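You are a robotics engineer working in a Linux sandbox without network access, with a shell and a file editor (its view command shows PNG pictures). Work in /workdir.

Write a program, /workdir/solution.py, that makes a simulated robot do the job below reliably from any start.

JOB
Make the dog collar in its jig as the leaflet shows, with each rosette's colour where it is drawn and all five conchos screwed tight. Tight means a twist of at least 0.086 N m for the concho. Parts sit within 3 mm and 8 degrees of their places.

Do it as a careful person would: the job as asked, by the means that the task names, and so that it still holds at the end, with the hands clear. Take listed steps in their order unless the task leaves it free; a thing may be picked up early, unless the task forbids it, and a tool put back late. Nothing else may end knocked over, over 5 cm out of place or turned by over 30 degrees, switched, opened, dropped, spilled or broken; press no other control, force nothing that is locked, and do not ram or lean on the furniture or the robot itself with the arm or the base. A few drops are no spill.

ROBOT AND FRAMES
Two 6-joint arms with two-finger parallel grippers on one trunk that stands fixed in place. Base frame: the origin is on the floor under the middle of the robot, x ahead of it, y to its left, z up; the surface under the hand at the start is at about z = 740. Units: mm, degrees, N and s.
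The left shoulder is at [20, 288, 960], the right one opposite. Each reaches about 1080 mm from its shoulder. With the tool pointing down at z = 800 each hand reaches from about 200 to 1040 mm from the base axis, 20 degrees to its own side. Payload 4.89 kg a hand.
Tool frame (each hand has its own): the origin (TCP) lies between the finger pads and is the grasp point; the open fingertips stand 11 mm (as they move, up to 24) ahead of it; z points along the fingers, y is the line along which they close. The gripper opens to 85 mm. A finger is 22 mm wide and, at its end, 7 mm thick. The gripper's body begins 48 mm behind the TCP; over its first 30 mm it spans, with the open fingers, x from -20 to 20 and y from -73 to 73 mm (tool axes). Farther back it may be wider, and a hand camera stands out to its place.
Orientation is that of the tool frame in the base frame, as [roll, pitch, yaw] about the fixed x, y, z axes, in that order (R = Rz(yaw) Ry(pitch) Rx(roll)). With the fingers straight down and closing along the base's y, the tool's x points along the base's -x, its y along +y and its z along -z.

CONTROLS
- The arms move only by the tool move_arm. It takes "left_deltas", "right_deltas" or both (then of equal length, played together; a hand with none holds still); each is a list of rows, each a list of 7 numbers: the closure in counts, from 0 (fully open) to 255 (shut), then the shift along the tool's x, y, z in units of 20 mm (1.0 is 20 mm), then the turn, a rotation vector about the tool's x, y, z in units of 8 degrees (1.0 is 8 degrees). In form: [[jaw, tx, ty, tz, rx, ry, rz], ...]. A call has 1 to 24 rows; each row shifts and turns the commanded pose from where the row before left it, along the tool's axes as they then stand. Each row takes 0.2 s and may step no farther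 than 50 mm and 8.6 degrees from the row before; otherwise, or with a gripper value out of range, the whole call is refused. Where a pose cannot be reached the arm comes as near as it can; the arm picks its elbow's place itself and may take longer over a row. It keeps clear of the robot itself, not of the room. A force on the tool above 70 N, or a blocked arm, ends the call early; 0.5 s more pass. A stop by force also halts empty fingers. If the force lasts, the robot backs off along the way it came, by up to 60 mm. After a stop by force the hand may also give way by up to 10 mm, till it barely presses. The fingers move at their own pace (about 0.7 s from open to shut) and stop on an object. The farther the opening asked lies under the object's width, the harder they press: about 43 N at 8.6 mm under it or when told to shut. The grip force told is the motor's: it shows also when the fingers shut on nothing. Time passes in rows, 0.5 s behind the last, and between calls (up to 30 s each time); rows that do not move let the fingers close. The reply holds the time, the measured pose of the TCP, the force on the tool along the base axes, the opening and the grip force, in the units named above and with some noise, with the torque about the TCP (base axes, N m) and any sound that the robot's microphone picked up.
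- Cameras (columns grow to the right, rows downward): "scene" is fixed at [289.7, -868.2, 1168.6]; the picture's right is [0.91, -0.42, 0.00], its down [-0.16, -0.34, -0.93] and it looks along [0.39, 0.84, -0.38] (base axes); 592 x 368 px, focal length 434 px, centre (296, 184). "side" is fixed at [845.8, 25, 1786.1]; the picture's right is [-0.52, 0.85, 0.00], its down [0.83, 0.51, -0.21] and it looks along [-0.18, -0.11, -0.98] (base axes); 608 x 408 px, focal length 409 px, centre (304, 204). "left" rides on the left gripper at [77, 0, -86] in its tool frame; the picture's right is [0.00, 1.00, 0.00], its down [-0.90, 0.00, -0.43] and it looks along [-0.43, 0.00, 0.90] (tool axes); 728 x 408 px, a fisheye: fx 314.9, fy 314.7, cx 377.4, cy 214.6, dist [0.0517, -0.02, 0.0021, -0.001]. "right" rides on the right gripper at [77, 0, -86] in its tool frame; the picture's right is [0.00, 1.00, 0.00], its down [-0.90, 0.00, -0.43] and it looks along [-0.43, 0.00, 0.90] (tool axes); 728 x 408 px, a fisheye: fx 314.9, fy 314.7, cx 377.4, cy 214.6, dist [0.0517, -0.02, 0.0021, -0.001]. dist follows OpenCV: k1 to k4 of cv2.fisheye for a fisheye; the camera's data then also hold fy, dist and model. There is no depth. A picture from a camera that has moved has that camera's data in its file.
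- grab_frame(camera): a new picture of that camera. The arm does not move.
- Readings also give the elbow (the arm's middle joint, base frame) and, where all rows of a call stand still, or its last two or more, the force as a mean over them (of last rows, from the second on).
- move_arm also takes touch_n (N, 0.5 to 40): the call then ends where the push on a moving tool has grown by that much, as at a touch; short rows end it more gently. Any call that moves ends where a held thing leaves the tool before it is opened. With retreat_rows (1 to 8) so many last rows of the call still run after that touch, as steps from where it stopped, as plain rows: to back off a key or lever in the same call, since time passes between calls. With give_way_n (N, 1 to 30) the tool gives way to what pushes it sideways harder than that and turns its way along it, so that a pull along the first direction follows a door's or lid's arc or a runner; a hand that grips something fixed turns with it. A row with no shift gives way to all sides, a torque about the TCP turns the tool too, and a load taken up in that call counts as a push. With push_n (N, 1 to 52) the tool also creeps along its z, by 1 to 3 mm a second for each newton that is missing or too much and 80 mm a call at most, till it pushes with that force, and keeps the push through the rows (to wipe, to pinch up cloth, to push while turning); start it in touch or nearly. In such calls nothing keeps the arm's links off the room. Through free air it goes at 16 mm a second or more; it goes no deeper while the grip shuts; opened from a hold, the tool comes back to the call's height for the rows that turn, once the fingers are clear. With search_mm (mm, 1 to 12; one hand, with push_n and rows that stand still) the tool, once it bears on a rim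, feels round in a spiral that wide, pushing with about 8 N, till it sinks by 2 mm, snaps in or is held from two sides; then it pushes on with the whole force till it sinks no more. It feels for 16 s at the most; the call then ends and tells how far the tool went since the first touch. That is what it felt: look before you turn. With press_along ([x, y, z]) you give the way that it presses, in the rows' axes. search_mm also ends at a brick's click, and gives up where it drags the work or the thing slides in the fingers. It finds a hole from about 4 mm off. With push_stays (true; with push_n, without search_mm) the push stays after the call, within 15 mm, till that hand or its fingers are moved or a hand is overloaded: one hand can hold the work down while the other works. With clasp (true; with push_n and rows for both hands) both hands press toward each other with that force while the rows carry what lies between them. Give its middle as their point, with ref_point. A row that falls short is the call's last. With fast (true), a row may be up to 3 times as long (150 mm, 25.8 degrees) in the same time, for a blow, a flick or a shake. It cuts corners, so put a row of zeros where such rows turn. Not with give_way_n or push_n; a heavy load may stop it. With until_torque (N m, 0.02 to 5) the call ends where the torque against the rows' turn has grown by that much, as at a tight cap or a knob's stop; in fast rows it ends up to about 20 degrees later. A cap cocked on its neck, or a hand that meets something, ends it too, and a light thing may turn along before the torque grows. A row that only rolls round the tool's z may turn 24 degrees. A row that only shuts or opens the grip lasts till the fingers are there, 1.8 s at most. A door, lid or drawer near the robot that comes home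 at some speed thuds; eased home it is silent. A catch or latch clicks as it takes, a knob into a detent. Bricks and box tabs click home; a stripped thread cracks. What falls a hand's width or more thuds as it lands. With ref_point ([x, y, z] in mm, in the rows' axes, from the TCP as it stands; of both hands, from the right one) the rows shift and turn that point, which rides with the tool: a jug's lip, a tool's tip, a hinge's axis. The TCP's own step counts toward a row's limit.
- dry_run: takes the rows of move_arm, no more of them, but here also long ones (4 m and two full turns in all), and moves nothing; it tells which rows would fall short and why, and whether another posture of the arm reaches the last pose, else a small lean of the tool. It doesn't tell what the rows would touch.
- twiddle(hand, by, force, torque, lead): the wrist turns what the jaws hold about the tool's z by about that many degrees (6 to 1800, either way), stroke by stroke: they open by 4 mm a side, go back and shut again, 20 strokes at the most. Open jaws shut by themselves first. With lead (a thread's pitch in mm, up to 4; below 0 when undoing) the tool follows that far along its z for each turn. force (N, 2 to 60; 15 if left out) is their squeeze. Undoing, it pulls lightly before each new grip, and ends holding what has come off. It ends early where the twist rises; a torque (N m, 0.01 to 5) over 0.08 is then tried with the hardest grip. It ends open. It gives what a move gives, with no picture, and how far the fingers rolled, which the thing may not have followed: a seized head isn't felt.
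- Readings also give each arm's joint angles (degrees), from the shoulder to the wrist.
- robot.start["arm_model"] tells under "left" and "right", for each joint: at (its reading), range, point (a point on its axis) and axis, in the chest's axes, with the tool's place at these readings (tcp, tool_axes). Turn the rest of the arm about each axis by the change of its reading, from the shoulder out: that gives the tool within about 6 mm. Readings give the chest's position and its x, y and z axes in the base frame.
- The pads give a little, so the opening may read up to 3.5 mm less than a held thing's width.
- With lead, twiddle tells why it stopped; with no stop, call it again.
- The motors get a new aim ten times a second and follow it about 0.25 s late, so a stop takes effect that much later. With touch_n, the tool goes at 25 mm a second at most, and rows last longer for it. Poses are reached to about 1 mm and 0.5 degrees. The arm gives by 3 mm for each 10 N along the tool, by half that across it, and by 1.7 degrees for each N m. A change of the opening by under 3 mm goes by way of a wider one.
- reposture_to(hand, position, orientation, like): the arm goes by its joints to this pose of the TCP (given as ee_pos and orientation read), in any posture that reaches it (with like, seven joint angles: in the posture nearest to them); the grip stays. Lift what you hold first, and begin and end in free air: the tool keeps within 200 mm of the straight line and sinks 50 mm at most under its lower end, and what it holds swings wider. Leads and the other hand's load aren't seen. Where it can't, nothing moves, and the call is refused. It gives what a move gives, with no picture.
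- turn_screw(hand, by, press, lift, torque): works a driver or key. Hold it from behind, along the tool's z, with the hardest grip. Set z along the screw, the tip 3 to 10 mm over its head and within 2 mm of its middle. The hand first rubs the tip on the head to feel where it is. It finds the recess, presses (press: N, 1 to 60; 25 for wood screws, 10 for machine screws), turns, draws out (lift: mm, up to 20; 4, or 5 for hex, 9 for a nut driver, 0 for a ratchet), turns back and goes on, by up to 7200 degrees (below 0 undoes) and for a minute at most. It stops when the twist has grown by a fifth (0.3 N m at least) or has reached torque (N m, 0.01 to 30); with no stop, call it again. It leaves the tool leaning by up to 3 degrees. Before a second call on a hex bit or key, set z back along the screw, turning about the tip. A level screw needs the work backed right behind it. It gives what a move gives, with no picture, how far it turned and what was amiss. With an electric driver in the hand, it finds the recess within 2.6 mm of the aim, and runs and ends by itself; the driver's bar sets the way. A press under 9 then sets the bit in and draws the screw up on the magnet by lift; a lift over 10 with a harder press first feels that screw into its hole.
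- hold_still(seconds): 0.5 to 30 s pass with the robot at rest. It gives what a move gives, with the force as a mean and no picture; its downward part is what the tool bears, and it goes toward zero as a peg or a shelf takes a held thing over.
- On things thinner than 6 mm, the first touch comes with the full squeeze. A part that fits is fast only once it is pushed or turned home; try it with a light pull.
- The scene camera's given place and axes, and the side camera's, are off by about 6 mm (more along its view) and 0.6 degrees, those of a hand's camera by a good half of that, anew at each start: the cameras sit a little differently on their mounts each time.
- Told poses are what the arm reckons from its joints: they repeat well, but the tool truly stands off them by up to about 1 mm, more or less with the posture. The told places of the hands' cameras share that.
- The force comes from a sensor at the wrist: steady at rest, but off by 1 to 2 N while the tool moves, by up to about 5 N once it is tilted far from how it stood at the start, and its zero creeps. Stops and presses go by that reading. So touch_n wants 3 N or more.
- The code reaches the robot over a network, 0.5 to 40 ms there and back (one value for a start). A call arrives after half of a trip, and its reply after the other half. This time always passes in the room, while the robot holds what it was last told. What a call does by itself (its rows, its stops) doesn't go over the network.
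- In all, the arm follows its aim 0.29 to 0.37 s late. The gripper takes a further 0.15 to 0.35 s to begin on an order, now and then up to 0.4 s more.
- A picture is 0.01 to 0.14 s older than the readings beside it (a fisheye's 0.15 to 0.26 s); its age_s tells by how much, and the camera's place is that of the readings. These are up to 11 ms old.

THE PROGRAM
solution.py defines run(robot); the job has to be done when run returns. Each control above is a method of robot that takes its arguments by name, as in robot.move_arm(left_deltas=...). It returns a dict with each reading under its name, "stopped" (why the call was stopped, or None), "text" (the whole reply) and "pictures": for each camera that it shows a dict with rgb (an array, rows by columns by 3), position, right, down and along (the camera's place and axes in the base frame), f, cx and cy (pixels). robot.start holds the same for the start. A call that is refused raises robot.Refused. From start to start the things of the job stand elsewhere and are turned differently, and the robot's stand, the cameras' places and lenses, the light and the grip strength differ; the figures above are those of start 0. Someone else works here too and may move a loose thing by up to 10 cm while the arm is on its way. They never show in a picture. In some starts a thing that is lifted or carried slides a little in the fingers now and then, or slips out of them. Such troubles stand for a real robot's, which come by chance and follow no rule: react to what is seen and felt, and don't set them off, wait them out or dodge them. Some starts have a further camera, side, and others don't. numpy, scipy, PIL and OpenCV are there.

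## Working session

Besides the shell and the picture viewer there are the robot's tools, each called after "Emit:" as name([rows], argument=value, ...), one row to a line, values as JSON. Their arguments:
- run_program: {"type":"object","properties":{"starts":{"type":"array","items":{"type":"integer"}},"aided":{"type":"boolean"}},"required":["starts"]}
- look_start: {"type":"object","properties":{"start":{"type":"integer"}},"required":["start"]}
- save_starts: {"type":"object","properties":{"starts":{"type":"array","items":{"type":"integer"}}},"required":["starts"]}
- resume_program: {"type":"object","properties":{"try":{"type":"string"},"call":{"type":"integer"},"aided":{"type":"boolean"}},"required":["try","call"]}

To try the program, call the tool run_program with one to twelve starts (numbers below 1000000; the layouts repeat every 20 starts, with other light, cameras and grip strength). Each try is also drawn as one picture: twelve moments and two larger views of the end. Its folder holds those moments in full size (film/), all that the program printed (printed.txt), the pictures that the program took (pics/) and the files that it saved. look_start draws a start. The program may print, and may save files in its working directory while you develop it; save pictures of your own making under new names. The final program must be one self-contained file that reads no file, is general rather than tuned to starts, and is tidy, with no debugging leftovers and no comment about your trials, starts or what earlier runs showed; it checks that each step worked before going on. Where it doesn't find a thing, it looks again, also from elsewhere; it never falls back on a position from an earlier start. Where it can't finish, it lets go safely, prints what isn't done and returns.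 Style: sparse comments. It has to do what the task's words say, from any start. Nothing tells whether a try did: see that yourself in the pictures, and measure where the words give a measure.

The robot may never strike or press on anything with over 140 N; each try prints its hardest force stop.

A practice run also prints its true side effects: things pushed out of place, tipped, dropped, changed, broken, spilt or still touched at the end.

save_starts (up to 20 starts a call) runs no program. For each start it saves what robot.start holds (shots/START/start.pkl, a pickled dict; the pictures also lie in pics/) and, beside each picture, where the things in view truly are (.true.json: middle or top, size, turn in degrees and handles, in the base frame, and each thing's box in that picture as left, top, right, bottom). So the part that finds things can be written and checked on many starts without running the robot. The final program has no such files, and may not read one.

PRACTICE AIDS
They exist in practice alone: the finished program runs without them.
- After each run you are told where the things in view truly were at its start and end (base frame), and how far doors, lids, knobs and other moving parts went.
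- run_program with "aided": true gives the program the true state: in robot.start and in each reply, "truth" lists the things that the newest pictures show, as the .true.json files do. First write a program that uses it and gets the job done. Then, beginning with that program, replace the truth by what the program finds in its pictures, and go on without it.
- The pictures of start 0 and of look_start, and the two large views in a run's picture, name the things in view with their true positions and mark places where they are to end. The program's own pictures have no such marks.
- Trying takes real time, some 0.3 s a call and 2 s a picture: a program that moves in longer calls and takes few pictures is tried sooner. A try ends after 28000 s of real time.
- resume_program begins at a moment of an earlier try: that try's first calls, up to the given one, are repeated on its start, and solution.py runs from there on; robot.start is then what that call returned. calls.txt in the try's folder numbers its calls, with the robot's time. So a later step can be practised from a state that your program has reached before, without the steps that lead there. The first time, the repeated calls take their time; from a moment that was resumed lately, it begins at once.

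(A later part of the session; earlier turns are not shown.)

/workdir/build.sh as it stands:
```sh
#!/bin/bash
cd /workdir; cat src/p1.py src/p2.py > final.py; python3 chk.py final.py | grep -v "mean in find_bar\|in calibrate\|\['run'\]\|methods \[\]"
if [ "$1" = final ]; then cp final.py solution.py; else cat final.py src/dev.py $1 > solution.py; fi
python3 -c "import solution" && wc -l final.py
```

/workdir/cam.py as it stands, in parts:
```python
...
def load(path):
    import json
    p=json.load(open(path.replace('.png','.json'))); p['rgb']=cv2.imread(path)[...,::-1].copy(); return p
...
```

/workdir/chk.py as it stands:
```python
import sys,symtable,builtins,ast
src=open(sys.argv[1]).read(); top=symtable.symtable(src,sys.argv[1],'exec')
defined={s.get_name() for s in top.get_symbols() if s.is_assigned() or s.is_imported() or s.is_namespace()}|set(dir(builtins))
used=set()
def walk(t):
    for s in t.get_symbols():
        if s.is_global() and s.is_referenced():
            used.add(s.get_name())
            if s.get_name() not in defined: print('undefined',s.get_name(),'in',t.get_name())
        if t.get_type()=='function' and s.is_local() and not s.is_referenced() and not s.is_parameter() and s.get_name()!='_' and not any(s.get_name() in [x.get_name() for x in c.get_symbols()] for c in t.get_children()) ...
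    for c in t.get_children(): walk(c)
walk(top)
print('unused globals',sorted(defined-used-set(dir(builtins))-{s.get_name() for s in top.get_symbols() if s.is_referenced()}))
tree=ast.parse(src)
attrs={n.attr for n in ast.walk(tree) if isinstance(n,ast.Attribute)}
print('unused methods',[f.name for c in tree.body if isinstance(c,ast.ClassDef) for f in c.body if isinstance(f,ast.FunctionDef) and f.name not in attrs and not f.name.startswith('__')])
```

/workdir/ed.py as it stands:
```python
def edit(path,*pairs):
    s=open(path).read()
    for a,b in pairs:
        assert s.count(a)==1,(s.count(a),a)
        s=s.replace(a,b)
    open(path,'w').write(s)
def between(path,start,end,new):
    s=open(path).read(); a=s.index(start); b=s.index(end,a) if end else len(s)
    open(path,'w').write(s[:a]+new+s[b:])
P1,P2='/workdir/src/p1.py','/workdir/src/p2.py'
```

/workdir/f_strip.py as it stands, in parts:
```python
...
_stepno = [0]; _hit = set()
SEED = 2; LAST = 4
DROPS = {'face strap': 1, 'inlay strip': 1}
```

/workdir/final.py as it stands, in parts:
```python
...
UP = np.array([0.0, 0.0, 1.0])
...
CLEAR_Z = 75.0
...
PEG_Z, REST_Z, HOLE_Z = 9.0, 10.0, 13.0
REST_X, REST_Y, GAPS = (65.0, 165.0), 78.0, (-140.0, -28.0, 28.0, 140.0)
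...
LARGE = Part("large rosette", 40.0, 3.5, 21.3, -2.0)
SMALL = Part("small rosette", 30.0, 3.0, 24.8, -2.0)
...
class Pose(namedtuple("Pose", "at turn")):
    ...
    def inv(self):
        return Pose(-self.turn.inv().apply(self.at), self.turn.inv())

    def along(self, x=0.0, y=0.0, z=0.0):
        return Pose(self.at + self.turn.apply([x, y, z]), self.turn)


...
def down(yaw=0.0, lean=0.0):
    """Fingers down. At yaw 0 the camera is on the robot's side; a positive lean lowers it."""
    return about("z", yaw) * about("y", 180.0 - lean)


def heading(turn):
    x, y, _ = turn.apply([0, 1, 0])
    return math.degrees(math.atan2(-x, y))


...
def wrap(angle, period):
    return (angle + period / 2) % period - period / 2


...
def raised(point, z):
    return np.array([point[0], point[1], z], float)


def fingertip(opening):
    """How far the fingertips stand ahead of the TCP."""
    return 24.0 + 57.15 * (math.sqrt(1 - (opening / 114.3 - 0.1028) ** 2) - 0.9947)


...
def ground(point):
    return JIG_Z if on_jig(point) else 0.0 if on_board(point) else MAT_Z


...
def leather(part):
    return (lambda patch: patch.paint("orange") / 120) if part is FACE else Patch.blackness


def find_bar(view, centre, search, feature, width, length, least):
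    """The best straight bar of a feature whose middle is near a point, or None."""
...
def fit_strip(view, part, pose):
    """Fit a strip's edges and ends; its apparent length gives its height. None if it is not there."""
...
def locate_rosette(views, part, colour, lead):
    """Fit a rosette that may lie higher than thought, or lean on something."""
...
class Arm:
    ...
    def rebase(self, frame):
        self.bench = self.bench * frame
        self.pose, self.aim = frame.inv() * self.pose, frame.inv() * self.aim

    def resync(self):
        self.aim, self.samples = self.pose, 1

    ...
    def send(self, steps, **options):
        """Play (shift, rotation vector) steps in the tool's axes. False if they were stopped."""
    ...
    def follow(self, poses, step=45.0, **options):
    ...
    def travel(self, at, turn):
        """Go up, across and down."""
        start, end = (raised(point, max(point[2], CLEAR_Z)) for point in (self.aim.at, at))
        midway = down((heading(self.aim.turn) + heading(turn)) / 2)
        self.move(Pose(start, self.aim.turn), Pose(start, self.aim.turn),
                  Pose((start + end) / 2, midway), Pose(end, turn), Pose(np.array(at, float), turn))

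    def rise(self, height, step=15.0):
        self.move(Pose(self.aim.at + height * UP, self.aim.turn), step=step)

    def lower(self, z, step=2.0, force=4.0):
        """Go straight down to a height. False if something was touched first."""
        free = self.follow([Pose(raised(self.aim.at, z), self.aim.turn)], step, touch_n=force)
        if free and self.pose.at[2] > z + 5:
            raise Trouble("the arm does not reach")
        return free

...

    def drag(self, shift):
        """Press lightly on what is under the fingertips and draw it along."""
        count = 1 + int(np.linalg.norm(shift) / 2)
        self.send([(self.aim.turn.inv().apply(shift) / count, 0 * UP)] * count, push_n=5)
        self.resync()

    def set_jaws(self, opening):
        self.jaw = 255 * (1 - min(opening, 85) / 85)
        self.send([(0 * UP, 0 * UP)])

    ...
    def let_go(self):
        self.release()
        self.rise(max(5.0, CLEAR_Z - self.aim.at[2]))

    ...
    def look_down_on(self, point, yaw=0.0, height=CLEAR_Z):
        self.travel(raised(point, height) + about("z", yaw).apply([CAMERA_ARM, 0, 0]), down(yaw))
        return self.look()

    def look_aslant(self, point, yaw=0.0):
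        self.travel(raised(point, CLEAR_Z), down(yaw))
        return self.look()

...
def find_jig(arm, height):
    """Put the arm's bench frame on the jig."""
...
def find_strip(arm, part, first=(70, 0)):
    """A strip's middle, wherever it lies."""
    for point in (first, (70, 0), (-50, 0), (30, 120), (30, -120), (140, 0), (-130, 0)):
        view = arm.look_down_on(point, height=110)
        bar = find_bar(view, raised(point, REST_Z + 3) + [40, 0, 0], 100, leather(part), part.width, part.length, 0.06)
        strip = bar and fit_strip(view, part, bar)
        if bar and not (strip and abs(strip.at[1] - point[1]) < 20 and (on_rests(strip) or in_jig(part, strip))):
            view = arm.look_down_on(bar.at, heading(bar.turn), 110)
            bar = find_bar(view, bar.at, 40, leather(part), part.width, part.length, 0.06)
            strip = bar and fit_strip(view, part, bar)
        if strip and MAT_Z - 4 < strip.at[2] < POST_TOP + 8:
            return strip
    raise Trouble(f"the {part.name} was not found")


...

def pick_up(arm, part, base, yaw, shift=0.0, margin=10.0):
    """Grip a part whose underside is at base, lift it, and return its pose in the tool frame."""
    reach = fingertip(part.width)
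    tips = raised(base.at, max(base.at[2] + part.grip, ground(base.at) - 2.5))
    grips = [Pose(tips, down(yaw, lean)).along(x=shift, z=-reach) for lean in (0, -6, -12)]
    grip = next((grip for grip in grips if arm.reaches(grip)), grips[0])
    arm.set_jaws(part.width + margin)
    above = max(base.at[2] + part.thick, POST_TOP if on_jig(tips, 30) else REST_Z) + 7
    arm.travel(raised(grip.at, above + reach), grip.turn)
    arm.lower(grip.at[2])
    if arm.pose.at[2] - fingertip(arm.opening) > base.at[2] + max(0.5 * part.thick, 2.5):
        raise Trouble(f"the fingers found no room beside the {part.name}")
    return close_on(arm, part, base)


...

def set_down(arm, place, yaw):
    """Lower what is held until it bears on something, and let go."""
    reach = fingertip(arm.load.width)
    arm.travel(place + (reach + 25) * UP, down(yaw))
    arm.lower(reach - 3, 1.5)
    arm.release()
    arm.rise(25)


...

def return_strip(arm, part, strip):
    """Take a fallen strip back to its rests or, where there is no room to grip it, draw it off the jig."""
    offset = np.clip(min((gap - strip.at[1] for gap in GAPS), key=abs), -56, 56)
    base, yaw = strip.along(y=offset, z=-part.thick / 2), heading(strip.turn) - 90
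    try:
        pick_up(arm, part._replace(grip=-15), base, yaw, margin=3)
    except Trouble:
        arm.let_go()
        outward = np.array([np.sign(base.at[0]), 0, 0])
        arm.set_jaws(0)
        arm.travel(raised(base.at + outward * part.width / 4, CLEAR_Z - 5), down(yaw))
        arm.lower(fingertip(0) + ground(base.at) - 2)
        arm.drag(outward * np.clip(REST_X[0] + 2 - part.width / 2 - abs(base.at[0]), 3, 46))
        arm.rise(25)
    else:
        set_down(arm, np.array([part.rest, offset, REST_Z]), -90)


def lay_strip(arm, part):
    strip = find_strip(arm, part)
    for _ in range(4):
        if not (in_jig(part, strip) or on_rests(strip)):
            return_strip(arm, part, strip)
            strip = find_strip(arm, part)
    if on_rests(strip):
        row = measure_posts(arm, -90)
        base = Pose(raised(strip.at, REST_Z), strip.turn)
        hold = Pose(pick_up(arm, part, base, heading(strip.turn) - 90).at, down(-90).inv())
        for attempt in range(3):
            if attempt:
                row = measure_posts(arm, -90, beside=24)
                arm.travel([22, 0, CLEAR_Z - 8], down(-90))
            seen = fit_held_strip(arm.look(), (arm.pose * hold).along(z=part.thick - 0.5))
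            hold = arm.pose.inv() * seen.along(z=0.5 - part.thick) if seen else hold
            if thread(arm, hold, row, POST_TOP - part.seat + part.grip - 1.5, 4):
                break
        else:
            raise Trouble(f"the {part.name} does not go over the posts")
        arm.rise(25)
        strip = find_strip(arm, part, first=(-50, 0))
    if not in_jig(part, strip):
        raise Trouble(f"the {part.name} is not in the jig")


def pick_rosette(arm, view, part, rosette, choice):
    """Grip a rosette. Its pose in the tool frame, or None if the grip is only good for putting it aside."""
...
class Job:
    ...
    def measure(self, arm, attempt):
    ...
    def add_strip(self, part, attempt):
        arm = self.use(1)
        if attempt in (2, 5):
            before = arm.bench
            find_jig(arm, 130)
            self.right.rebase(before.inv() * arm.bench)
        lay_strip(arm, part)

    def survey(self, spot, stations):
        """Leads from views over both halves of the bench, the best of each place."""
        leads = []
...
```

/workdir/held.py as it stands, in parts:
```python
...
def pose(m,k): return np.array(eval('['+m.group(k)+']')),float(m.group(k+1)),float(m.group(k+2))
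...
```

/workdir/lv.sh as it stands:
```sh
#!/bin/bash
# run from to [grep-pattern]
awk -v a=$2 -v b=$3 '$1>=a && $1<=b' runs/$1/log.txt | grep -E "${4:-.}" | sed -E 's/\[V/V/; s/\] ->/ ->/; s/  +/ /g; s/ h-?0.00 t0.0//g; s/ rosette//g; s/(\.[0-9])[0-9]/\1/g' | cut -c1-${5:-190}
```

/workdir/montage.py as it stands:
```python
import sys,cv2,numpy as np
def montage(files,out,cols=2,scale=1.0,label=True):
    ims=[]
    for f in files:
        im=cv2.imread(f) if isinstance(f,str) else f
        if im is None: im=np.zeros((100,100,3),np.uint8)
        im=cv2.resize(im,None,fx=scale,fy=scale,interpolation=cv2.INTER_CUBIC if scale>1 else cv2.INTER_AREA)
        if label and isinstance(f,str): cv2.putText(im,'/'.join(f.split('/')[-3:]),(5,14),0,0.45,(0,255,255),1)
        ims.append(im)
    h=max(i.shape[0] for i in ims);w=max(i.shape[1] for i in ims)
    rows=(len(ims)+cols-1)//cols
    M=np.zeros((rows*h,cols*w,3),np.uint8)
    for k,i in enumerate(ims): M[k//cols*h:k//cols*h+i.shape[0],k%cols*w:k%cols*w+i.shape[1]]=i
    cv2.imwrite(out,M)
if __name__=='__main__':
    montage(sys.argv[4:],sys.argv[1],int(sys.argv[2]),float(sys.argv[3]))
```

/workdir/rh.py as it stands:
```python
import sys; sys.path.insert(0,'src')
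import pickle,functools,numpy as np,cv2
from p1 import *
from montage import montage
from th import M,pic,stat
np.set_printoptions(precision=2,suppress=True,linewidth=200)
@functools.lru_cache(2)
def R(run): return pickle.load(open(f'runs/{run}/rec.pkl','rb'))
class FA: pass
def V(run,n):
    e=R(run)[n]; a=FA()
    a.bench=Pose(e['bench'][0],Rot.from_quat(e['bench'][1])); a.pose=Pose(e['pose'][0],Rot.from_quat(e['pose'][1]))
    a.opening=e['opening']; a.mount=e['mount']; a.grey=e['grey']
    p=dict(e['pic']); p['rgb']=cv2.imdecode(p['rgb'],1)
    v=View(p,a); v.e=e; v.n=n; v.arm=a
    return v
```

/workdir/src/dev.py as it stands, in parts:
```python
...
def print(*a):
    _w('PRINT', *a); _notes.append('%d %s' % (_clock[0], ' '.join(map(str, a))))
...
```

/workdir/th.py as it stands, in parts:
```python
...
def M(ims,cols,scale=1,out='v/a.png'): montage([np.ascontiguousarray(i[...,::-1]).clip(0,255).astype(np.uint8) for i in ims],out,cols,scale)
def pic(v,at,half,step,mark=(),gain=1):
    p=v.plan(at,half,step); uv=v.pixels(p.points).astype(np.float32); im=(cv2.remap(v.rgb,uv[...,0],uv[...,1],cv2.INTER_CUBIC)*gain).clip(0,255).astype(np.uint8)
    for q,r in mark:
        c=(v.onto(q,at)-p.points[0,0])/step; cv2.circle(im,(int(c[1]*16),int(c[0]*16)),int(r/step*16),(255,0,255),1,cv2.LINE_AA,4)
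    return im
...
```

```bash
cd /workdir; ./lv.sh 020_start1 538 570 "." 330 | head -30; grep -n "" runs/020_start1/calls.txt | awk -F'[ ,]+' 'NR>370 && NR<400' | cut -c1-200
```

```text
 538.5 find_bar V92 [ 48. -10. 13.] 40 . 15.0 276.0 0.0 -> P([56.0, -10.0, 13.0])
 538.5 fit_strip V92 inlay strip P([56.0, -10.0, 13.0]) -> P([57.3, -1.0, 1.0] h-0.1 t0.0)
 538.5 TEXT 382 ['every row is in reach']
 549.0 lower False 21.8 P([58.1, -28.2, 24.4] h-89.9 t0.1) 18.0
 566.2 lower False 22.0 P([60.8, -28.6, 26.1] h-90.4 t0.1) 0.0
 567.2 DRAG [3. 0. 0.] P([63.4, -28.4, 25.8] h-90.4 t0.2)
 568.2 return_strip [left inlay strip P([57.3, -1.0, 1.0] h-0.1 t0.0) -> None
371:371 528.1 s hold_still
372:372 528.1 s grab_frame
373:373 530.3 s move_arm
374:374 531.4 s hold_still
375:375 531.4 s grab_frame
376:376 533.8 s move_arm
377:377 534.8 s hold_still
378:378 534.8 s grab_frame
379:379 537.4 s move_arm
380:380 538.5 s hold_still
381:381 538.5 s grab_frame
382:382 538.9 s dry_run
383:383 540.1 s move_arm
384:384 543.7 s move_arm
385:385 549.0 s move_arm
386:386 554.6 s move_arm
387:387 556.6 s move_arm
388:388 558.0 s move_arm
389:389 559.2 s move_arm
390:390 560.8 s move_arm
391:391 566.2 s move_arm
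392:392 567.2 s move_arm
393:393 568.2 s move_arm
394:394 571.8 s move_arm
395:395 572.8 s hold_still
396:396 572.9 s grab_frame
397:397 575.1 s move_arm
398:398 576.1 s hold_still
399:399 576.1 s grab_frame
```

```bash
cd /workdir; cat > solution.py <<'E'
import numpy as np
def run(robot):
    print(robot.start['text'][:900])
    r=robot.move_arm(left_deltas=[[255*(1-4/85),0,0,0,0,0,0]])
    print(r['text'][:1200])
    for c in ('left','scene'): robot.grab_frame(camera=c)
    r=robot.move_arm(left_deltas=[[255*(1-4/85),0,0,-1,0,0,0]])
    print(r['text'][:600])
    for c in ('left',): robot.grab_frame(camera=c)
E
```

```text
(no output)
```

Emit:
resume_program(try="020_start1", call=385)

```text
start 1: the program ran to its end; ended at 556 s after 5 calls; force stops 0; side effects: none; picture: runs/021_start1/film.png
truly, at the start (base frame, mm): face strap middle [670.0, 105.0, 764.0], turned -90.0 degrees; inlay strip middle [730.0, 105.0, 763.0], turned -90.0 degrees; large rosette middle [700.0, 435.0, 763.0], turned -90.0 degrees; large rosette middle [625.0, -155.0, 763.0], turned -90.0 degrees; large rosette middle [555.0, 435.0, 763.0], turned -90.0 degrees; large rosette middle [625.0, -225.0, 763.0], turned -90.0 degrees; large rosette middle [625.0, 365.0, 763.0], turned -90.0 degrees; small rosette middle [555.0, -155.0, 762.0], turned -90.0 degrees; small rosette middle [555.0, 365.0, 762.0], turned -90.0 degrees; small rosette middle [700.0, -225.0, 762.0], turned -90.0 degrees; small rosette middle [625.0, 435.0, 762.0], turned -90.0 degrees; small rosette middle [555.0, -225.0, 762.0], turned -90.0 degrees; concho middle [496.0, 121.0, 745.0], turned 102.0 degrees; concho middle [797.0, 294.0, 745.0], turned 69.0 degrees; concho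 middle [473.0, 221.0, 745.0], turned -103.0 degrees; concho middle [494.0, -29.0, 745.0], turned -71.0 degrees
truly, at the end (base frame, mm): face strap middle [585.0, 105.0, 770.0], turned -90.0 degrees; inlay strip middle [642.0, 103.0, 753.0], turned -90.0 degrees; large rosette middle [700.0, 435.0, 763.0], turned -90.0 degrees; large rosette middle [625.0, -155.0, 763.0], turned -90.0 degrees; large rosette middle [555.0, 435.0, 763.0], turned -90.0 degrees; large rosette middle [625.0, -225.0, 763.0], turned -90.0 degrees; large rosette middle [625.0, 365.0, 763.0], turned -90.0 degrees; small rosette middle [555.0, -155.0, 762.0], turned -90.0 degrees; small rosette middle [555.0, 365.0, 762.0], turned -90.0 degrees; small rosette middle [700.0, -225.0, 762.0], turned -90.0 degrees; small rosette middle [625.0, 435.0, 762.0], turned -90.0 degrees; small rosette middle [555.0, -225.0, 762.0], turned -90.0 degrees; concho middle [496.0, 121.0, 745.0], turned 102.0 degrees; concho middle [797.0, 294.0, 745.0], turned 69.0 degrees; concho middle [473.0, 221.0, 745.0], turned -103.0 degrees; concho middle [494.0, -29.0, 745.0], turned -71.0 degrees
clock: 549.0
left_ee_pos: [642.7, 75.9, 776.0]
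left_orientation: [-179.9, -0.1, 90.2]
left_contact_force: [-0.4, 0.7, 1.0]
left_ft_torque: [-0.08, -0.07, 0.03]
left_opening: 18.0
left_grip_force: 0.1
left_joint angles: [19.2, 40.4, 0.0, 92.2, 132.5, 90.1, -70.6]
left_elbow: [317.9, 323.1, 1284.0]
right_ee_pos: [450.0, -530.6, 1049.5]
right_orientation: [-179.9, 0.0, 179.9]
right_contact_force: [-0.1, -0.3, 0.0]
right_ft_torque: [0.05, 0.0, -0.01]
right_opening: 85.1
right_grip_force: 0.0
right_joint angles: [-35.1, -13.8, 0.0, 115.7, 102.1, 90.0, -35.1]
right_elbow: [-19.0, -356.1, 1373.2]
left joints allow a turn about the tool's z of: [100.0, -240.0]
chest position: [0.0, 0.1, 959.9]
chest axes: [[1.0, 0.0, 0.0], [0.0, 1.0, 0.0], [0.0, 0.0, 1.0]]
stopped in row 22 (left hand): the force on the tool changed by as much as was asked; the commanded pose now lies on the row's line, as far a
clock: 554.6
left_ee_pos: [642.5, 75.8, 777.7]
left_orientation: [-180.0, -0.1, 90.2]
left_contact_force: [-0.5, 0.2, 5.3]
left_mean force: [-0.59, 0.35, 4.91]
left_ft_torque: [0.01, -0.04, 0.01]
left_opening: 3.2
left_grip_force: 1.0
left_joint angles: [19.2, 40.2, 0.0, 92.3, 132.4, 90.1, -70.6]
left_elbow: [316.9, 323.2, 1285.0]
right_ee_pos: [449.9, -530.6, 1049.5]
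right_orientation: [-179.9, 0.1, 179.9]
right_contact_force: [-0.1, -0.2, 0.0]
right_mean force: [-0.11, -0.1, -0.14]
right_ft_torque: [0.03, 0.0, -0.01]
right_opening: 85.1
right_grip_force: 0.1
right_joint angles: [-35.1, -13.8, 0.0, 115.7, 102.1, 90.0, -35.1]
right_elbow: [-19.0, -356.1, 1373.2]
left joints allow a turn about the tool's z of: [100.0, -240.0]
chest position: [-0.1, 0.1, 959.9]
chest axes: [[1.0, 0.0, 0.0001], [0.0, 1.0, 0.0], [-0.0001, 0.0, 1.0]]
clock: 555.5
left_ee_pos: [642.0, 75.9, 795.2]
left_orientation: [-179.9, -0.1, 90.2]
left_contact_force: [-0.2, 0.0, 0.1]
left_ft_torque: [0.02, -0.07, 0.02]
left_opening: 4.0
left_grip_force: 0.0
left_joint angles: [19.2, 38.6, 0.0, 91.9, 130.4, 90.1, -70.6]
left_elbow: [307.9, 326.1, 1291.9]
right_ee_pos: [450.1, -530.6, 1049.4]
right_orientation: [-179.9, 0.0, 179.9]
right_contact_force: [0.0, 0.1, -0.5]
right_ft_torque: [-0.01, 0.01, 0.0]
right_opening: 85.1
right_grip_force: 0.0
right_joint angles: [-35.2, -13.8, 0.0, 115.7, 102.1, 90.0, -35.1]
right_elbow: [-19.0, -356.1, 1373.2]
left j
```

```bash
cd /workdir; cat > solution.py <<'E'
import numpy as np
def run(robot):
    def s(t,r): print(t, r['clock'], r['left_ee_pos'], r['left_contact_force'], r['left_opening'], r['left_grip_force'], str(r['stopped'])[:100])
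    o=255*(1-18/85); c=255*(1-4/85)
    r=robot.move_arm(left_deltas=[[o,0,0,0,0,0,0]]*3, push_n=12); s('push',r)
    r=robot.move_arm(left_deltas=[[c,0,0,0,0,0,0]]*3, push_n=12); s('close',r)
    r=robot.move_arm(left_deltas=[[c,0,0,-1,0,0,0]]); s('rise',r)
E
```

```text
(no output)
```

Emit:
resume_program(try="020_start1", call=385)

```text
start 1: the program ran to its end; ended at 557 s after 3 calls; force stops 0; side effects: none; picture: runs/022_start1/film.png
truly, at the start (base frame, mm): face strap middle [670.0, 105.0, 764.0], turned -90.0 degrees; inlay strip middle [730.0, 105.0, 763.0], turned -90.0 degrees; large rosette middle [700.0, 435.0, 763.0], turned -90.0 degrees; large rosette middle [625.0, -155.0, 763.0], turned -90.0 degrees; large rosette middle [555.0, 435.0, 763.0], turned -90.0 degrees; large rosette middle [625.0, -225.0, 763.0], turned -90.0 degrees; large rosette middle [625.0, 365.0, 763.0], turned -90.0 degrees; small rosette middle [555.0, -155.0, 762.0], turned -90.0 degrees; small rosette middle [555.0, 365.0, 762.0], turned -90.0 degrees; small rosette middle [700.0, -225.0, 762.0], turned -90.0 degrees; small rosette middle [625.0, 435.0, 762.0], turned -90.0 degrees; small rosette middle [555.0, -225.0, 762.0], turned -90.0 degrees; concho middle [496.0, 121.0, 745.0], turned 102.0 degrees; concho middle [797.0, 294.0, 745.0], turned 69.0 degrees; concho middle [473.0, 221.0, 745.0], turned -103.0 degrees; concho middle [494.0, -29.0, 745.0], turned -71.0 degrees
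truly, at the end (base frame, mm): face strap middle [585.0, 105.0, 770.0], turned -90.0 degrees; inlay strip middle [642.0, 103.0, 753.0], turned -90.0 degrees; large rosette middle [700.0, 435.0, 763.0], turned -90.0 degrees; large rosette middle [625.0, -155.0, 763.0], turned -90.0 degrees; large rosette middle [555.0, 435.0, 763.0], turned -90.0 degrees; large rosette middle [625.0, -225.0, 763.0], turned -90.0 degrees; large rosette middle [625.0, 365.0, 763.0], turned -90.0 degrees; small rosette middle [555.0, -155.0, 762.0], turned -90.0 degrees; small rosette middle [555.0, 365.0, 762.0], turned -90.0 degrees; small rosette middle [700.0, -225.0, 762.0], turned -90.0 degrees; small rosette middle [625.0, 435.0, 762.0], turned -90.0 degrees; small rosette middle [555.0, -225.0, 762.0], turned -90.0 degrees; concho middle [496.0, 121.0, 745.0], turned 102.0 degrees; concho middle [797.0, 294.0, 745.0], turned 69.0 degrees; concho middle [473.0, 221.0, 745.0], turned -103.0 degrees; concho middle [494.0, -29.0, 745.0], turned -71.0 degrees
push 550.2 [642.7, 75.9, 775.9] [-0.7, 0.4, 10.7] 18.0 0.0 None
close 556.2 [642.6, 75.5, 777.5] [-0.9, 0.8, 11.9] 1.6 2.2 None
rise 557.1 [642.1, 75.9, 782.0] [0.2, 1.2, 0.5] 4.3 0.1 stopped in row 1 (left hand): the held thing left the tool; the commanded pose is now the measured o
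```

```bash
cd /workdir; cat > solution.py <<'E'
import numpy as np
from scipy.spatial.transform import Rotation as Rot
def run(robot):
    def s(t,r): print(t, r['left_ee_pos'], r['left_orientation'], r['left_contact_force'][2], r['left_opening'], r['left_grip_force'], str(r['stopped'])[:40])
    o=255*(1-19/85); c=255*(1-4/85)
    r=robot.start
    def vert(r,dz,jaw,n,**k):
        R=Rot.from_euler('xyz',r['left_orientation'],degrees=True)
        v=R.inv().apply([0,0,dz/n/20])
        return robot.move_arm(left_deltas=[[jaw,*map(float,v),0,0,0]]*n,**k)
    for k in range(4):
        r=vert(r,12,o,2)
        r=robot.move_arm(left_deltas=[[o,0,0,0,0,-0.9,0]]*2, ref_point=[0,0,24])
        r=vert(r,-20,o,16,touch_n=4); s('touch',r)
        r=robot.move_arm(left_deltas=[[c,0,0,0,0,0,0]]); s('close',r)
        if r['left_opening']>10:
            r=vert(r,20,c,4); s('rise',r); return
        r=vert(r,5,c,1)
        r=robot.move_arm(left_deltas=[[o,0,0,0,0,0,0]])
E
```

```text
(no output)
```

Emit:
resume_program(try="020_start1", call=385)

```text
start 1: the program ran to its end; ended at 557 s after 5 calls; force stops 0; side effects: collar inlay is still touched; picture: runs/023_start1/film.png
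truly, at the start (base frame, mm): face strap middle [670.0, 105.0, 764.0], turned -90.0 degrees; inlay strip middle [730.0, 105.0, 763.0], turned -90.0 degrees; large rosette middle [700.0, 435.0, 763.0], turned -90.0 degrees; large rosette middle [625.0, -155.0, 763.0], turned -90.0 degrees; large rosette middle [555.0, 435.0, 763.0], turned -90.0 degrees; large rosette middle [625.0, -225.0, 763.0], turned -90.0 degrees; large rosette middle [625.0, 365.0, 763.0], turned -90.0 degrees; small rosette middle [555.0, -155.0, 762.0], turned -90.0 degrees; small rosette middle [555.0, 365.0, 762.0], turned -90.0 degrees; small rosette middle [700.0, -225.0, 762.0], turned -90.0 degrees; small rosette middle [625.0, 435.0, 762.0], turned -90.0 degrees; small rosette middle [555.0, -225.0, 762.0], turned -90.0 degrees; concho middle [496.0, 121.0, 745.0], turned 102.0 degrees; concho middle [797.0, 294.0, 745.0], turned 69.0 degrees; concho middle [473.0, 221.0, 745.0], turned -103.0 degrees; concho middle [494.0, -29.0, 745.0], turned -71.0 degrees
truly, at the end (base frame, mm): face strap middle [585.0, 105.0, 770.0], turned -90.0 degrees; inlay strip middle [643.0, 103.0, 772.0], turned -90.0 degrees; large rosette middle [700.0, 435.0, 763.0], turned -90.0 degrees; large rosette middle [625.0, -155.0, 763.0], turned -90.0 degrees; large rosette middle [555.0, 435.0, 763.0], turned -90.0 degrees; large rosette middle [625.0, -225.0, 763.0], turned -90.0 degrees; large rosette middle [625.0, 365.0, 763.0], turned -90.0 degrees; small rosette middle [555.0, -155.0, 762.0], turned -90.0 degrees; small rosette middle [555.0, 365.0, 762.0], turned -90.0 degrees; small rosette middle [700.0, -225.0, 762.0], turned -90.0 degrees; small rosette middle [625.0, 435.0, 762.0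], turned -90.0 degrees; small rosette middle [555.0, -225.0, 762.0], turned -90.0 degrees; concho middle [496.0, 121.0, 745.0], turned 102.0 degrees; concho middle [797.0, 294.0, 745.0], turned 69.0 degrees; concho middle [473.0, 221.0, 745.0], turned -103.0 degrees; concho middle [494.0, -29.0, 745.0], turned -71.0 degrees
touch [642.2, 81.8, 777.8] [-179.8, 14.3, 90.2] 1.4 18.7 0.1 stopped in row 11 (left hand): the force
close [642.1, 81.8, 778.0] [-179.7, 14.3, 90.2] 0.5 14.8 22.3 None
rise [642.1, 82.1, 797.3] [-179.8, 14.3, 90.2] 0.1 14.8 23.4 None
```

```bash
cd /workdir; cat > solution.py <<'E'
import numpy as np
from scipy.spatial.transform import Rotation as Rot
def run(robot):
    J=lambda w:255*(1-w/85)
    r=robot.start
    def vert(r,dz,jaw,n,**k):
        R=Rot.from_euler('xyz',r['left_orientation'],degrees=True)
        v=R.inv().apply([0,0,dz/n/20])
        return robot.move_arm(left_deltas=[[jaw,*map(float,v),0,0,0]]*n,**k)
    cur=0
    for lean,op,cl in [(0,18,12),(0,25,12),(0,25,4),(0,30,4),(3,19,4),(3,25,4),(6,19,4),(6,25,4),(-6,19,4),(-6,25,4),(10,19,4),(10,25,4),(-12,19,4),(-12,25,4),(14,25,4),(0,18,13),(0,18,4)]:
        o,c=J(op),J(cl)
        r=vert(r,8,J(19),2)
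        r=robot.move_arm(left_deltas=[[o,0,0,0,0,-(lean-cur)/32,0]]*4, ref_point=[0,0,24]); cur=lean
        r=vert(r,-16,o,10,touch_n=4); z=r['left_ee_pos'][2]
        r=robot.move_arm(left_deltas=[[c,0,0,0,0,0,0]]); a=(r['left_opening'],r['left_grip_force'],round(r['left_ee_pos'][2]-z,1))
        r=vert(r,6,c,2); b=r['left_opening']
        r=vert(r,-4,c,2)
        print(lean,op,cl,z,a,b, r['left_ee_pos'][:2])
        r=robot.move_arm(left_deltas=[[J(19),0,0,0,0,0,0]])
E
```

```text
(no output)
```

Emit:
resume_program(try="020_start1", call=385)

```text
start 1: the program ran to its end; ended at 716 s after 119 calls; force stops 0; side effects: none; picture: runs/024_start1/film.png
truly, at the start (base frame, mm): face strap middle [670.0, 105.0, 764.0], turned -90.0 degrees; inlay strip middle [730.0, 105.0, 763.0], turned -90.0 degrees; large rosette middle [700.0, 435.0, 763.0], turned -90.0 degrees; large rosette middle [625.0, -155.0, 763.0], turned -90.0 degrees; large rosette middle [555.0, 435.0, 763.0], turned -90.0 degrees; large rosette middle [625.0, -225.0, 763.0], turned -90.0 degrees; large rosette middle [625.0, 365.0, 763.0], turned -90.0 degrees; small rosette middle [555.0, -155.0, 762.0], turned -90.0 degrees; small rosette middle [555.0, 365.0, 762.0], turned -90.0 degrees; small rosette middle [700.0, -225.0, 762.0], turned -90.0 degrees; small rosette middle [625.0, 435.0, 762.0], turned -90.0 degrees; small rosette middle [555.0, -225.0, 762.0], turned -90.0 degrees; concho middle [496.0, 121.0, 745.0], turned 102.0 degrees; concho middle [797.0, 294.0, 745.0], turned 69.0 degrees; concho middle [473.0, 221.0, 745.0], turned -103.0 degrees; concho middle [494.0, -29.0, 745.0], turned -71.0 degrees
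truly, at the end (base frame, mm): face strap middle [586.0, 105.0, 770.0], turned -90.0 degrees; inlay strip middle [643.0, 104.0, 753.0], turned -90.0 degrees; large rosette middle [700.0, 435.0, 763.0], turned -90.0 degrees; large rosette middle [626.0, -155.0, 763.0], turned -90.0 degrees; large rosette middle [555.0, 435.0, 763.0], turned -90.0 degrees; large rosette middle [626.0, -225.0, 763.0], turned -90.0 degrees; large rosette middle [625.0, 365.0, 763.0], turned -90.0 degrees; small rosette middle [556.0, -155.0, 762.0], turned -90.0 degrees; small rosette middle [555.0, 365.0, 762.0], turned -90.0 degrees; small rosette middle [701.0, -225.0, 762.0], turned -90.0 degrees; small rosette middle [625.0, 435.0, 762.0], turned -90.0 degrees; small rosette middle [556.0, -225.0, 762.0], turned -90.0 degrees; concho middle [496.0, 121.0, 745.0], turned 102.0 degrees; concho middle [797.0, 294.0, 745.0], turned 69.0 degrees; concho middle [473.0, 221.0, 745.0], turned -103.0 degrees; concho middle [494.0, -29.0, 745.0], turned -71.0 degrees
0 18 12 775.9 (12.1, 0.4, 1.8) 12.1 [642.1, 76.0]
0 25 12 775.7 (12.4, 0.8, 1.9) 12.1 [642.1, 75.8]
0 25 4 775.8 (2.9, 0.8, 2.0) 3.6 [642.2, 75.7]
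0 30 4 775.2 (3.2, 0.6, 2.3) 4.0 [642.3, 75.5]
3 19 4 778.1 (3.6, 0.2, 0.4) 4.0 [642.2, 77.5]
3 25 4 776.2 (3.2, 0.7, 2.0) 4.0 [642.2, 77.5]
6 19 4 776.9 (14.8, 21.6, 0.1) 14.8 [641.9, 78.2]
6 25 4 776.8 (14.8, 22.5, 0.3) 14.8 [641.8, 78.9]
-6 19 4 776.7 (14.8, 19.9, 0.2) 14.8 [642.0, 74.1]
-6 25 4 776.6 (14.8, 22.9, 0.3) 14.8 [641.6, 73.1]
10 19 4 777.6 (14.8, 22.5, 0.1) 14.8 [641.9, 80.3]
10 25 4 777.3 (14.8, 23.0, 0.3) 14.8 [642.1, 80.5]
-12 19 4 777.7 (14.8, 23.1, 0.1) 14.8 [642.0, 72.0]
-12 25 4 777.6 (14.8, 23.2, 0.3) 14.8 [642.1, 71.8]
14 25 4 777.6 (14.8, 17.7, 0.4) 14.8 [641.9, 82.6]
0 18 13 775.9 (12.8, 0.6, 1.4) 12.8 [642.2, 76.3]
0 18 4 775.9 (2.3, 0.7, 1.9) 3.6 [642.1, 76.2]
```

```bash
cd /workdir; cat > f_exp.py <<'E'


def _run(robot):
    job = Job(robot); arm = job.left
    job.measure(arm, 0)
    out = []
    for part, colour in ((SMALL, 'red'), (LARGE, 'cream')):
        lead = np.array([-30, 260, 10.]) if part is SMALL else np.array([40, 260, 10.])
        views = [arm.look_down_on(lead), arm.look_aslant(lead)]
        ros = locate_rosette(views, part, colour, lead)
        pick_rosette(arm, views[0], part, ros, 0)
        lead = np.array([115, 190, 0.]) if part is SMALL else np.array([115, 0, 0.])
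        set_down(arm, lead, 0)
        for lean, shift, dyaw in [(0,0,0),(0,0,15),(0,5,0),(0,-5,7),(-6,0,0),(-6,0,15),(-6,5,0),(-6,5,15),(-6,-5,0),(-10,0,0),(-10,5,0),(-10,5,15),(-10,-5,0),(-10,8,7)][:14 if part is SMALL else 8]:
            arm.set_jaws(part.width + 10)
            views = [arm.look_down_on(lead), arm.look_aslant(lead)]
            ros = locate_rosette(views, part, colour, lead)
            if not ros: out.append('lost'); break
            lead = ros.at
            yaw = wrap(heading(ros.turn), 30) + 15 + dyaw
            reach = fingertip(part.width)
            g = Pose(raised(ros.at, -2.5), down(yaw, lean)).along(x=shift, z=-reach)
            arm.travel(raised(g.at, 17 + reach), g.turn)
            arm.lower(g.at[2]); z = arm.pose.at[2]
            arm.set_jaws(part.width - 11); o1 = arm.opening; dz = arm.pose.at[2] - z
            arm.follow([Pose(arm.aim.at + 8 * UP, arm.aim.turn)], 15); o2 = arm.opening
            arm.lower(z + 0.5)
            arm.set_jaws(part.width + 10); arm.rise(20)
            out.append('%s l%d s%d y%d: z%.1f o%.1f dz%.1f o%.1f' % (part.name[0], lean, shift, dyaw, z, o1, dz, o2))
    builtins.print('\n'.join(out))
E
./build.sh f_exp.py
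```

```text
unused local profiles in fit_strip
unused local widened in find_post_row
1265 final.py
```

Emit:
run_program(starts=[2])

```text
start 2: the program ran to its end; ended at 425 s after 328 calls; force stops 0; side effects: none; picture: runs/025_start2/film.png
truly, at the start (base frame, mm): face strap middle [620.0, -45.0, 764.0], turned -90.0 degrees; inlay strip middle [680.0, -45.0, 763.0], turned -90.0 degrees; large rosette middle [650.0, 285.0, 763.0], turned -90.0 degrees; large rosette middle [575.0, -305.0, 763.0], turned -90.0 degrees; large rosette middle [505.0, 285.0, 763.0], turned -90.0 degrees; large rosette middle [575.0, -375.0, 763.0], turned -90.0 degrees; large rosette middle [575.0, 215.0, 763.0], turned -90.0 degrees; small rosette middle [505.0, -305.0, 762.0], turned -90.0 degrees; small rosette middle [505.0, 215.0, 762.0], turned -90.0 degrees; small rosette middle [650.0, -375.0, 762.0], turned -90.0 degrees; small rosette middle [575.0, 285.0, 762.0], turned -90.0 degrees; small rosette middle [505.0, -375.0, 762.0], turned -90.0 degrees; concho middle [728.0, 220.0, 745.0], turned 122.0 degrees; concho middle [749.0, -45.0, 745.0], turned 9.0 degrees; concho middle [439.0, 98.0, 745.0], turned 104.0 degrees; concho middle [773.0, -165.0, 745.0], turned -72.0 degrees
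truly, at the end (base frame, mm): face strap middle [630.0, -65.0, 764.0], turned -90.0 degrees; inlay strip middle [680.0, -45.0, 763.0], turned -90.0 degrees; large rosette middle [650.0, 285.0, 763.0], turned -90.0 degrees; large rosette middle [575.0, -305.0, 763.0], turned -90.0 degrees; large rosette middle [505.0, 285.0, 763.0], turned -90.0 degrees; large rosette middle [575.0, -375.0, 763.0], turned -90.0 degrees; large rosette middle [650.0, -44.0, 754.0], turned -112.0 degrees; small rosette middle [505.0, -305.0, 762.0], turned -90.0 degrees; small rosette middle [644.0, 137.0, 753.0], turned -127.0 degrees; small rosette middle [650.0, -375.0, 762.0], turned -90.0 degrees; small rosette middle [575.0, 285.0, 762.0], turned -90.0 degrees; small rosette middle [505.0, -375.0, 762.0], turned -90.0 degrees; concho middle [728.0, 220.0, 745.0], turned 122.0 degrees; concho middle [749.0, -45.0, 745.0], turned 9.0 degrees; concho middle [439.0, 98.0, 745.0], turned 104.0 degrees; concho middle [773.0, -165.0, 745.0], turned -72.0 degrees
s l0 s0 y0: z22.6 o30.0 dz1.1 o30.0
s l0 s0 y15: z22.8 o29.1 dz0.8 o29.1
s l0 s5 y0: z22.6 o30.0 dz1.1 o30.0
s l0 s-5 y7: z22.6 o29.6 dz1.1 o19.2
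s l-6 s0 y0: z23.6 o19.2 dz3.6 o22.0
s l-6 s0 y15: z23.6 o19.2 dz3.7 o22.0
s l-6 s5 y0: z23.7 o20.4 dz3.7 o18.8
s l-6 s5 y15: z23.8 o28.1 dz1.4 o28.1
s l-6 s-5 y0: z23.6 o20.0 dz3.1 o18.8
s l-10 s0 y0: z24.1 o20.4 dz3.0 o18.8
s l-10 s5 y0: z24.2 o20.4 dz3.5 o18.8
s l-10 s5 y15: z24.2 o26.4 dz2.9 o19.2
s l-10 s-5 y0: z24.0 o19.2 dz2.9 o17.6
s l-10 s8 y7: z24.0 o28.1 dz2.1 o17.2
l l0 s0 y0: z34.3 o30.0 dz2.3 o29.1
l l0 s0 y15: z34.3 o30.0 dz2.5 o29.1
l l0 s5 y0: z34.3 o29.6 dz2.8 o28.8
lost
```

```bash
cd /workdir; cat ed.py; ./lv.sh 020_start3 307 360 "find_bar|fit_strip" 140 | sed -E 's/ 100 . 15.0 276.0 0.0//; s/inlay strip//' | head -30
cat > t1.py <<'E'
from rh import *
ims=[]
for run,ns in (('020_start3',(41,42)),('020_start1',(37,38))):
    for n in ns:
        v=V(run,n); ims.append(pic(v,np.array([50,0,1.]),(50,170),0.5))
M(ims,2)
E
grep -n "def pic" -A12 th.py; python3 t1.py
```

```text
def edit(path,*pairs):
    s=open(path).read()
    for a,b in pairs:
        assert s.count(a)==1,(s.count(a),a)
        s=s.replace(a,b)
    open(path,'w').write(s)
def between(path,start,end,new):
    s=open(path).read(); a=s.index(start); b=s.index(end,a) if end else len(s)
    open(path,'w').write(s[:a]+new+s[b:])
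P1,P2='/workdir/src/p1.py','/workdir/src/p2.py'
 311.9 find_bar V44 [110. 0. 13.] -> P([58.0, 8.0, 13.0])
 311.9 fit_strip V44  P([58.0, 8.0, 13.0]) -> None
 315.1 find_bar V45 [58. 8. 13.] 40 . 15.0 276.0 0.0 -> P([32.0, -8.0, 13.0])
 315.1 fit_strip V45  P([32.0, -8.0, 13.0]) -> None
 318.1 find_bar V46 [110. 0. 13.] -> P([58.0, -8.0, 13.0])
 318.1 fit_strip V46  P([58.0, -8.0, 13.0]) -> None
 321.2 find_bar V47 [58. -8. 13.] 40 . 15.0 276.0 0.0 -> P([34.0, -40.0, 13.0])
 321.2 fit_strip V47  P([34.0, -40.0, 13.0]) -> None
 324.6 find_bar V48 [-10. 0. 13.] -> P([46.0, -8.0, 13.0])
 324.6 fit_strip V48  P([46.0, -8.0, 13.0]) -> P([55.2, 1.1, 0.5] h-0.1 t0.0)
 328.4 find_bar V49 [46. -8. 13.] 40 . 15.0 276.0 0.0 -> P([32.0, -12.0, 13.0])
 328.4 fit_strip V49  P([32.0, -12.0, 13.0]) -> None
 331.8 find_bar V50 [ 70. 120. 13.] -> P([54.0, 22.0, 13.0])
 331.8 fit_strip V50  P([54.0, 22.0, 13.0]) -> P([55.3, 0.7, -0.2])
 335.4 find_bar V51 [54. 22. 13.] 40 . 15.0 276.0 0.0 -> P([32.0, -10.0, 13.0])
 335.4 fit_strip V51  P([32.0, -10.0, 13.0]) -> None
 338.8 find_bar V52 [ 70. -120. 13.] -> P([54.0, -22.0, 13.0])
 338.8 fit_strip V52  P([54.0, -22.0, 13.0]) -> P([55.4, 0.2, 1.6] h-0.0 t0.0)
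 342.4 find_bar V53 [ 54. -22. 13.] 40 . 15.0 276.0 0.0 -> P([32.0, -10.0, 13.0])
 342.4 fit_strip V53  P([32.0, -10.0, 13.0]) -> None
 345.4 find_bar V54 [180. 0. 13.] -> P([178.0, 72.0, 13.0])
 345.4 fit_strip V54  P([178.0, 72.0, 13.0]) -> None
 349.5 find_bar V55 [178. 72. 13.] 40 . 15.0 276.0 0.0 -> P([182.0, 104.0, 13.0])
 349.5 fit_strip V55  P([182.0, 104.0, 13.0]) -> None
 354.6 find_bar V56 [-90. 0. 13.] -> P([-78.0, -28.0, 13.0])
 354.6 fit_strip V56  P([-78.0, -28.0, 13.0]) -> None
 357.8 find_bar V57 [-78. -28. 13.] 40 . 15.0 276.0 0.0 -> P([-38.0, -28.0, 13.0])
 357.8 fit_strip V57  P([-38.0, -28.0, 13.0]) -> None
29:def pic(v,at,half,step,mark=(),gain=1):
30-    p=v.plan(at,half,step); uv=v.pixels(p.points).astype(np.float32); im=(cv2.remap(v.rgb,uv[...,0],uv[...,1],cv2.INTER_CUBIC)*gain).clip(0,255).astype(np.uint8)
31-    for q,r in mark:
32-        c=(v.onto(q,at)-p.points[0,0])/step; cv2.circle(im,(int(c[1]*16),int(c[0]*16)),int(r/step*16),(255,0,255),1,cv2.LINE_AA,4)
33-    return im
34-def stat(n,a):
35-    a=np.array(a,float); print(n,len(a),'mean',a.mean(0),'sd',a.std(0),'min',a.min(0),'max',a.max(0))
36-COL={'l':{2:'cream',0:'cream',-2:'cream',1:'teal',-1:'teal'},'s':{2:'teal',-2:'teal',0:'red',1:'red',-1:'red'}}
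```

View /workdir/v/a.png

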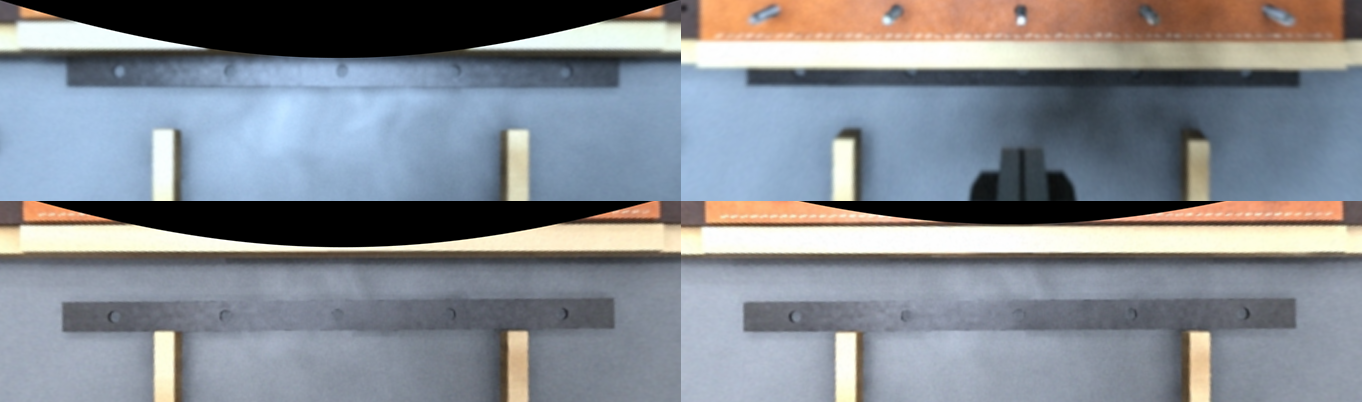

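```bash
cd /workdir; cat > t1.py <<'E'
from ed import *
edit(P2,
('''            view = arm.look_down_on(bar.at, heading(bar.turn), 110)
            bar = find_bar(view, bar.at, 40, leather(part), part.width, part.length, 0.06)
            strip = bar and fit_strip(view, part, bar)
''','''            view = arm.look_down_on((strip or bar).at, heading(bar.turn), 110)
            bar = strip or find_bar(view, bar.at, 40, leather(part), part.width, part.length, 0.06)
            strip = bar and fit_strip(view, part, bar) or strip
'''),
('''def pick_up(arm, part, base, yaw, shift=0.0, margin=10.0):''','''def pick_up(arm, part, base, yaw, shift=0.0, margin=10.0, leans=(0, -6, -12)):'''),
('''for lean in (0, -6, -12)]''','''for lean in leans]'''),
('''def set_down(arm, place, yaw):
    """Lower what is held until it bears on something, and let go."""
    reach = fingertip(arm.load.width)
    arm.travel(place + (reach + 25) * UP, down(yaw))
''','''def set_down(arm, place, yaw, lean=0.0):
    """Lower what is held until it bears on something, and let go."""
    reach = fingertip(arm.load.width)
    arm.travel(*Pose(place + 25 * UP, down(yaw, lean)).along(z=-reach))
'''),
('''    def drag(self, shift):
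        """Press lightly on what is under the fingertips and draw it along."""
        count = 1 + int(np.linalg.norm(shift) / 2)
        self.send([(self.aim.turn.inv().apply(shift) / count, 0 * UP)] * count, push_n=5)
        self.resync()
''','''    def drag(self, shift):
        """Press lightly on what is under the fingertips and draw it along."""
        count = 1 + int(np.linalg.norm(shift) / 3)
        self.send([(self.aim.turn.inv().apply(shift) / count, 0 * UP)] * count, push_n=5)
        self.resync()
'''),
('''        if attempt in (2, 5):
            before = arm.bench
            find_jig(arm, 130)
            self.right.rebase(before.inv() * arm.bench)
''','''        if attempt in (2, 5):
            before = arm.bench
            try:
                find_jig(arm, 130)
            except Trouble:
                arm.rebase(arm.bench.inv() * before)
            self.right.rebase(before.inv() * arm.bench)
'''))
between(P2,'def return_strip','def lay_strip','''def return_strip(arm, part, strip):
    """Take a fallen strip back to its rests or, where there is no room to grip it, make room."""
    offset = np.clip(min((gap - strip.at[1] for gap in GAPS), key=abs), -56, 56)
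    base, yaw = strip.along(y=offset, z=-part.thick / 2), heading(strip.turn) - 90
    # Only the corners of leaning pads catch a thin strip that lies flat.
    lean = -7 if base.at[2] < ground(base.at) + 1.5 else 0
    try:
        pick_up(arm, part._replace(grip=-15), base, yaw, margin=3, leans=[lean])
    except Trouble:
        arm.let_go()
        draw_from_jig(arm, part, strip, base.at)
    else:
        set_down(arm, np.array([part.rest, offset, REST_Z]), -90, lean)


def draw_from_jig(arm, part, strip, point):
    """Drag a strip away from the jig. Where the rests hem it in, one end is first slid clear of them."""
    outward, onward = np.sign(point[0]), np.copysign(1, strip.at[1])
    hemmed = point[2] < 4 and REST_X[0] - 4 < point[0] + part.width / 2 < REST_X[0] + 8
    point = strip.along(y=-onward * (part.length / 2 - 40)).at if hemmed else point
    arm.set_jaws(0)
    arm.travel(raised(point + [outward * part.width / 4, 0, 0], CLEAR_Z - 5), down(heading(strip.turn) - 90))
    arm.lower(fingertip(0) + ground(point) - 2)
    if hemmed:
        arm.drag([0, onward * max(part.length / 2 - REST_Y + 8 - abs(strip.at[1]), 0), 0])
    arm.drag([outward * np.clip(REST_X[0] + 2 - part.width / 2 - abs(point[0]), 14, 46), 0, 0])
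    arm.rise(25)


''')
E
python3 t1.py; sed -i 's/^SEED = 2; LAST = 4/SEED = 2; LAST = 4/' f_strip.py; ./build.sh f_strip.py; grep -n "FAULT" runs/020_start[137]/log.txt; grep -E " (16[0-3]|22[3-9]|230)\.[0-9] s" runs/020_start7/calls.txt | head -5; grep -E " (22[3-7])\.[0-9] s" runs/020_start1/calls.txt
```

```text
unused local profiles in fit_strip
unused local widened in find_post_row
1279 final.py
runs/020_start1/log.txt:40: 159.6 FAULT drop face strap P([42.65, 0.22, 75.2] h-90.07 t0.0)
runs/020_start1/log.txt:72: 224.3 FAULT drop inlay strip P([-0.75, -0.4, 63.1] h-90.07 t0.0)
runs/020_start3/log.txt:42: 162.0 FAULT drop face strap P([0.05, -0.45, 61.5] h-89.83 t0.2)
runs/020_start3/log.txt:74: 228.0 FAULT drop inlay strip P([0.15, -0.95, 62.1] h-89.73 t0.3)
runs/020_start7/log.txt:42: 160.9 FAULT drop face strap P([-0.2, -0.05, 61.1] h-89.55 t0.3)
107 160.1 s move_arm
108 160.9 s move_arm
109 162.1 s move_arm
110 162.9 s move_arm
144 223.8 s move_arm
153 223.5 s move_arm
154 224.3 s move_arm
155 225.3 s move_arm
156 226.1 s move_arm
```

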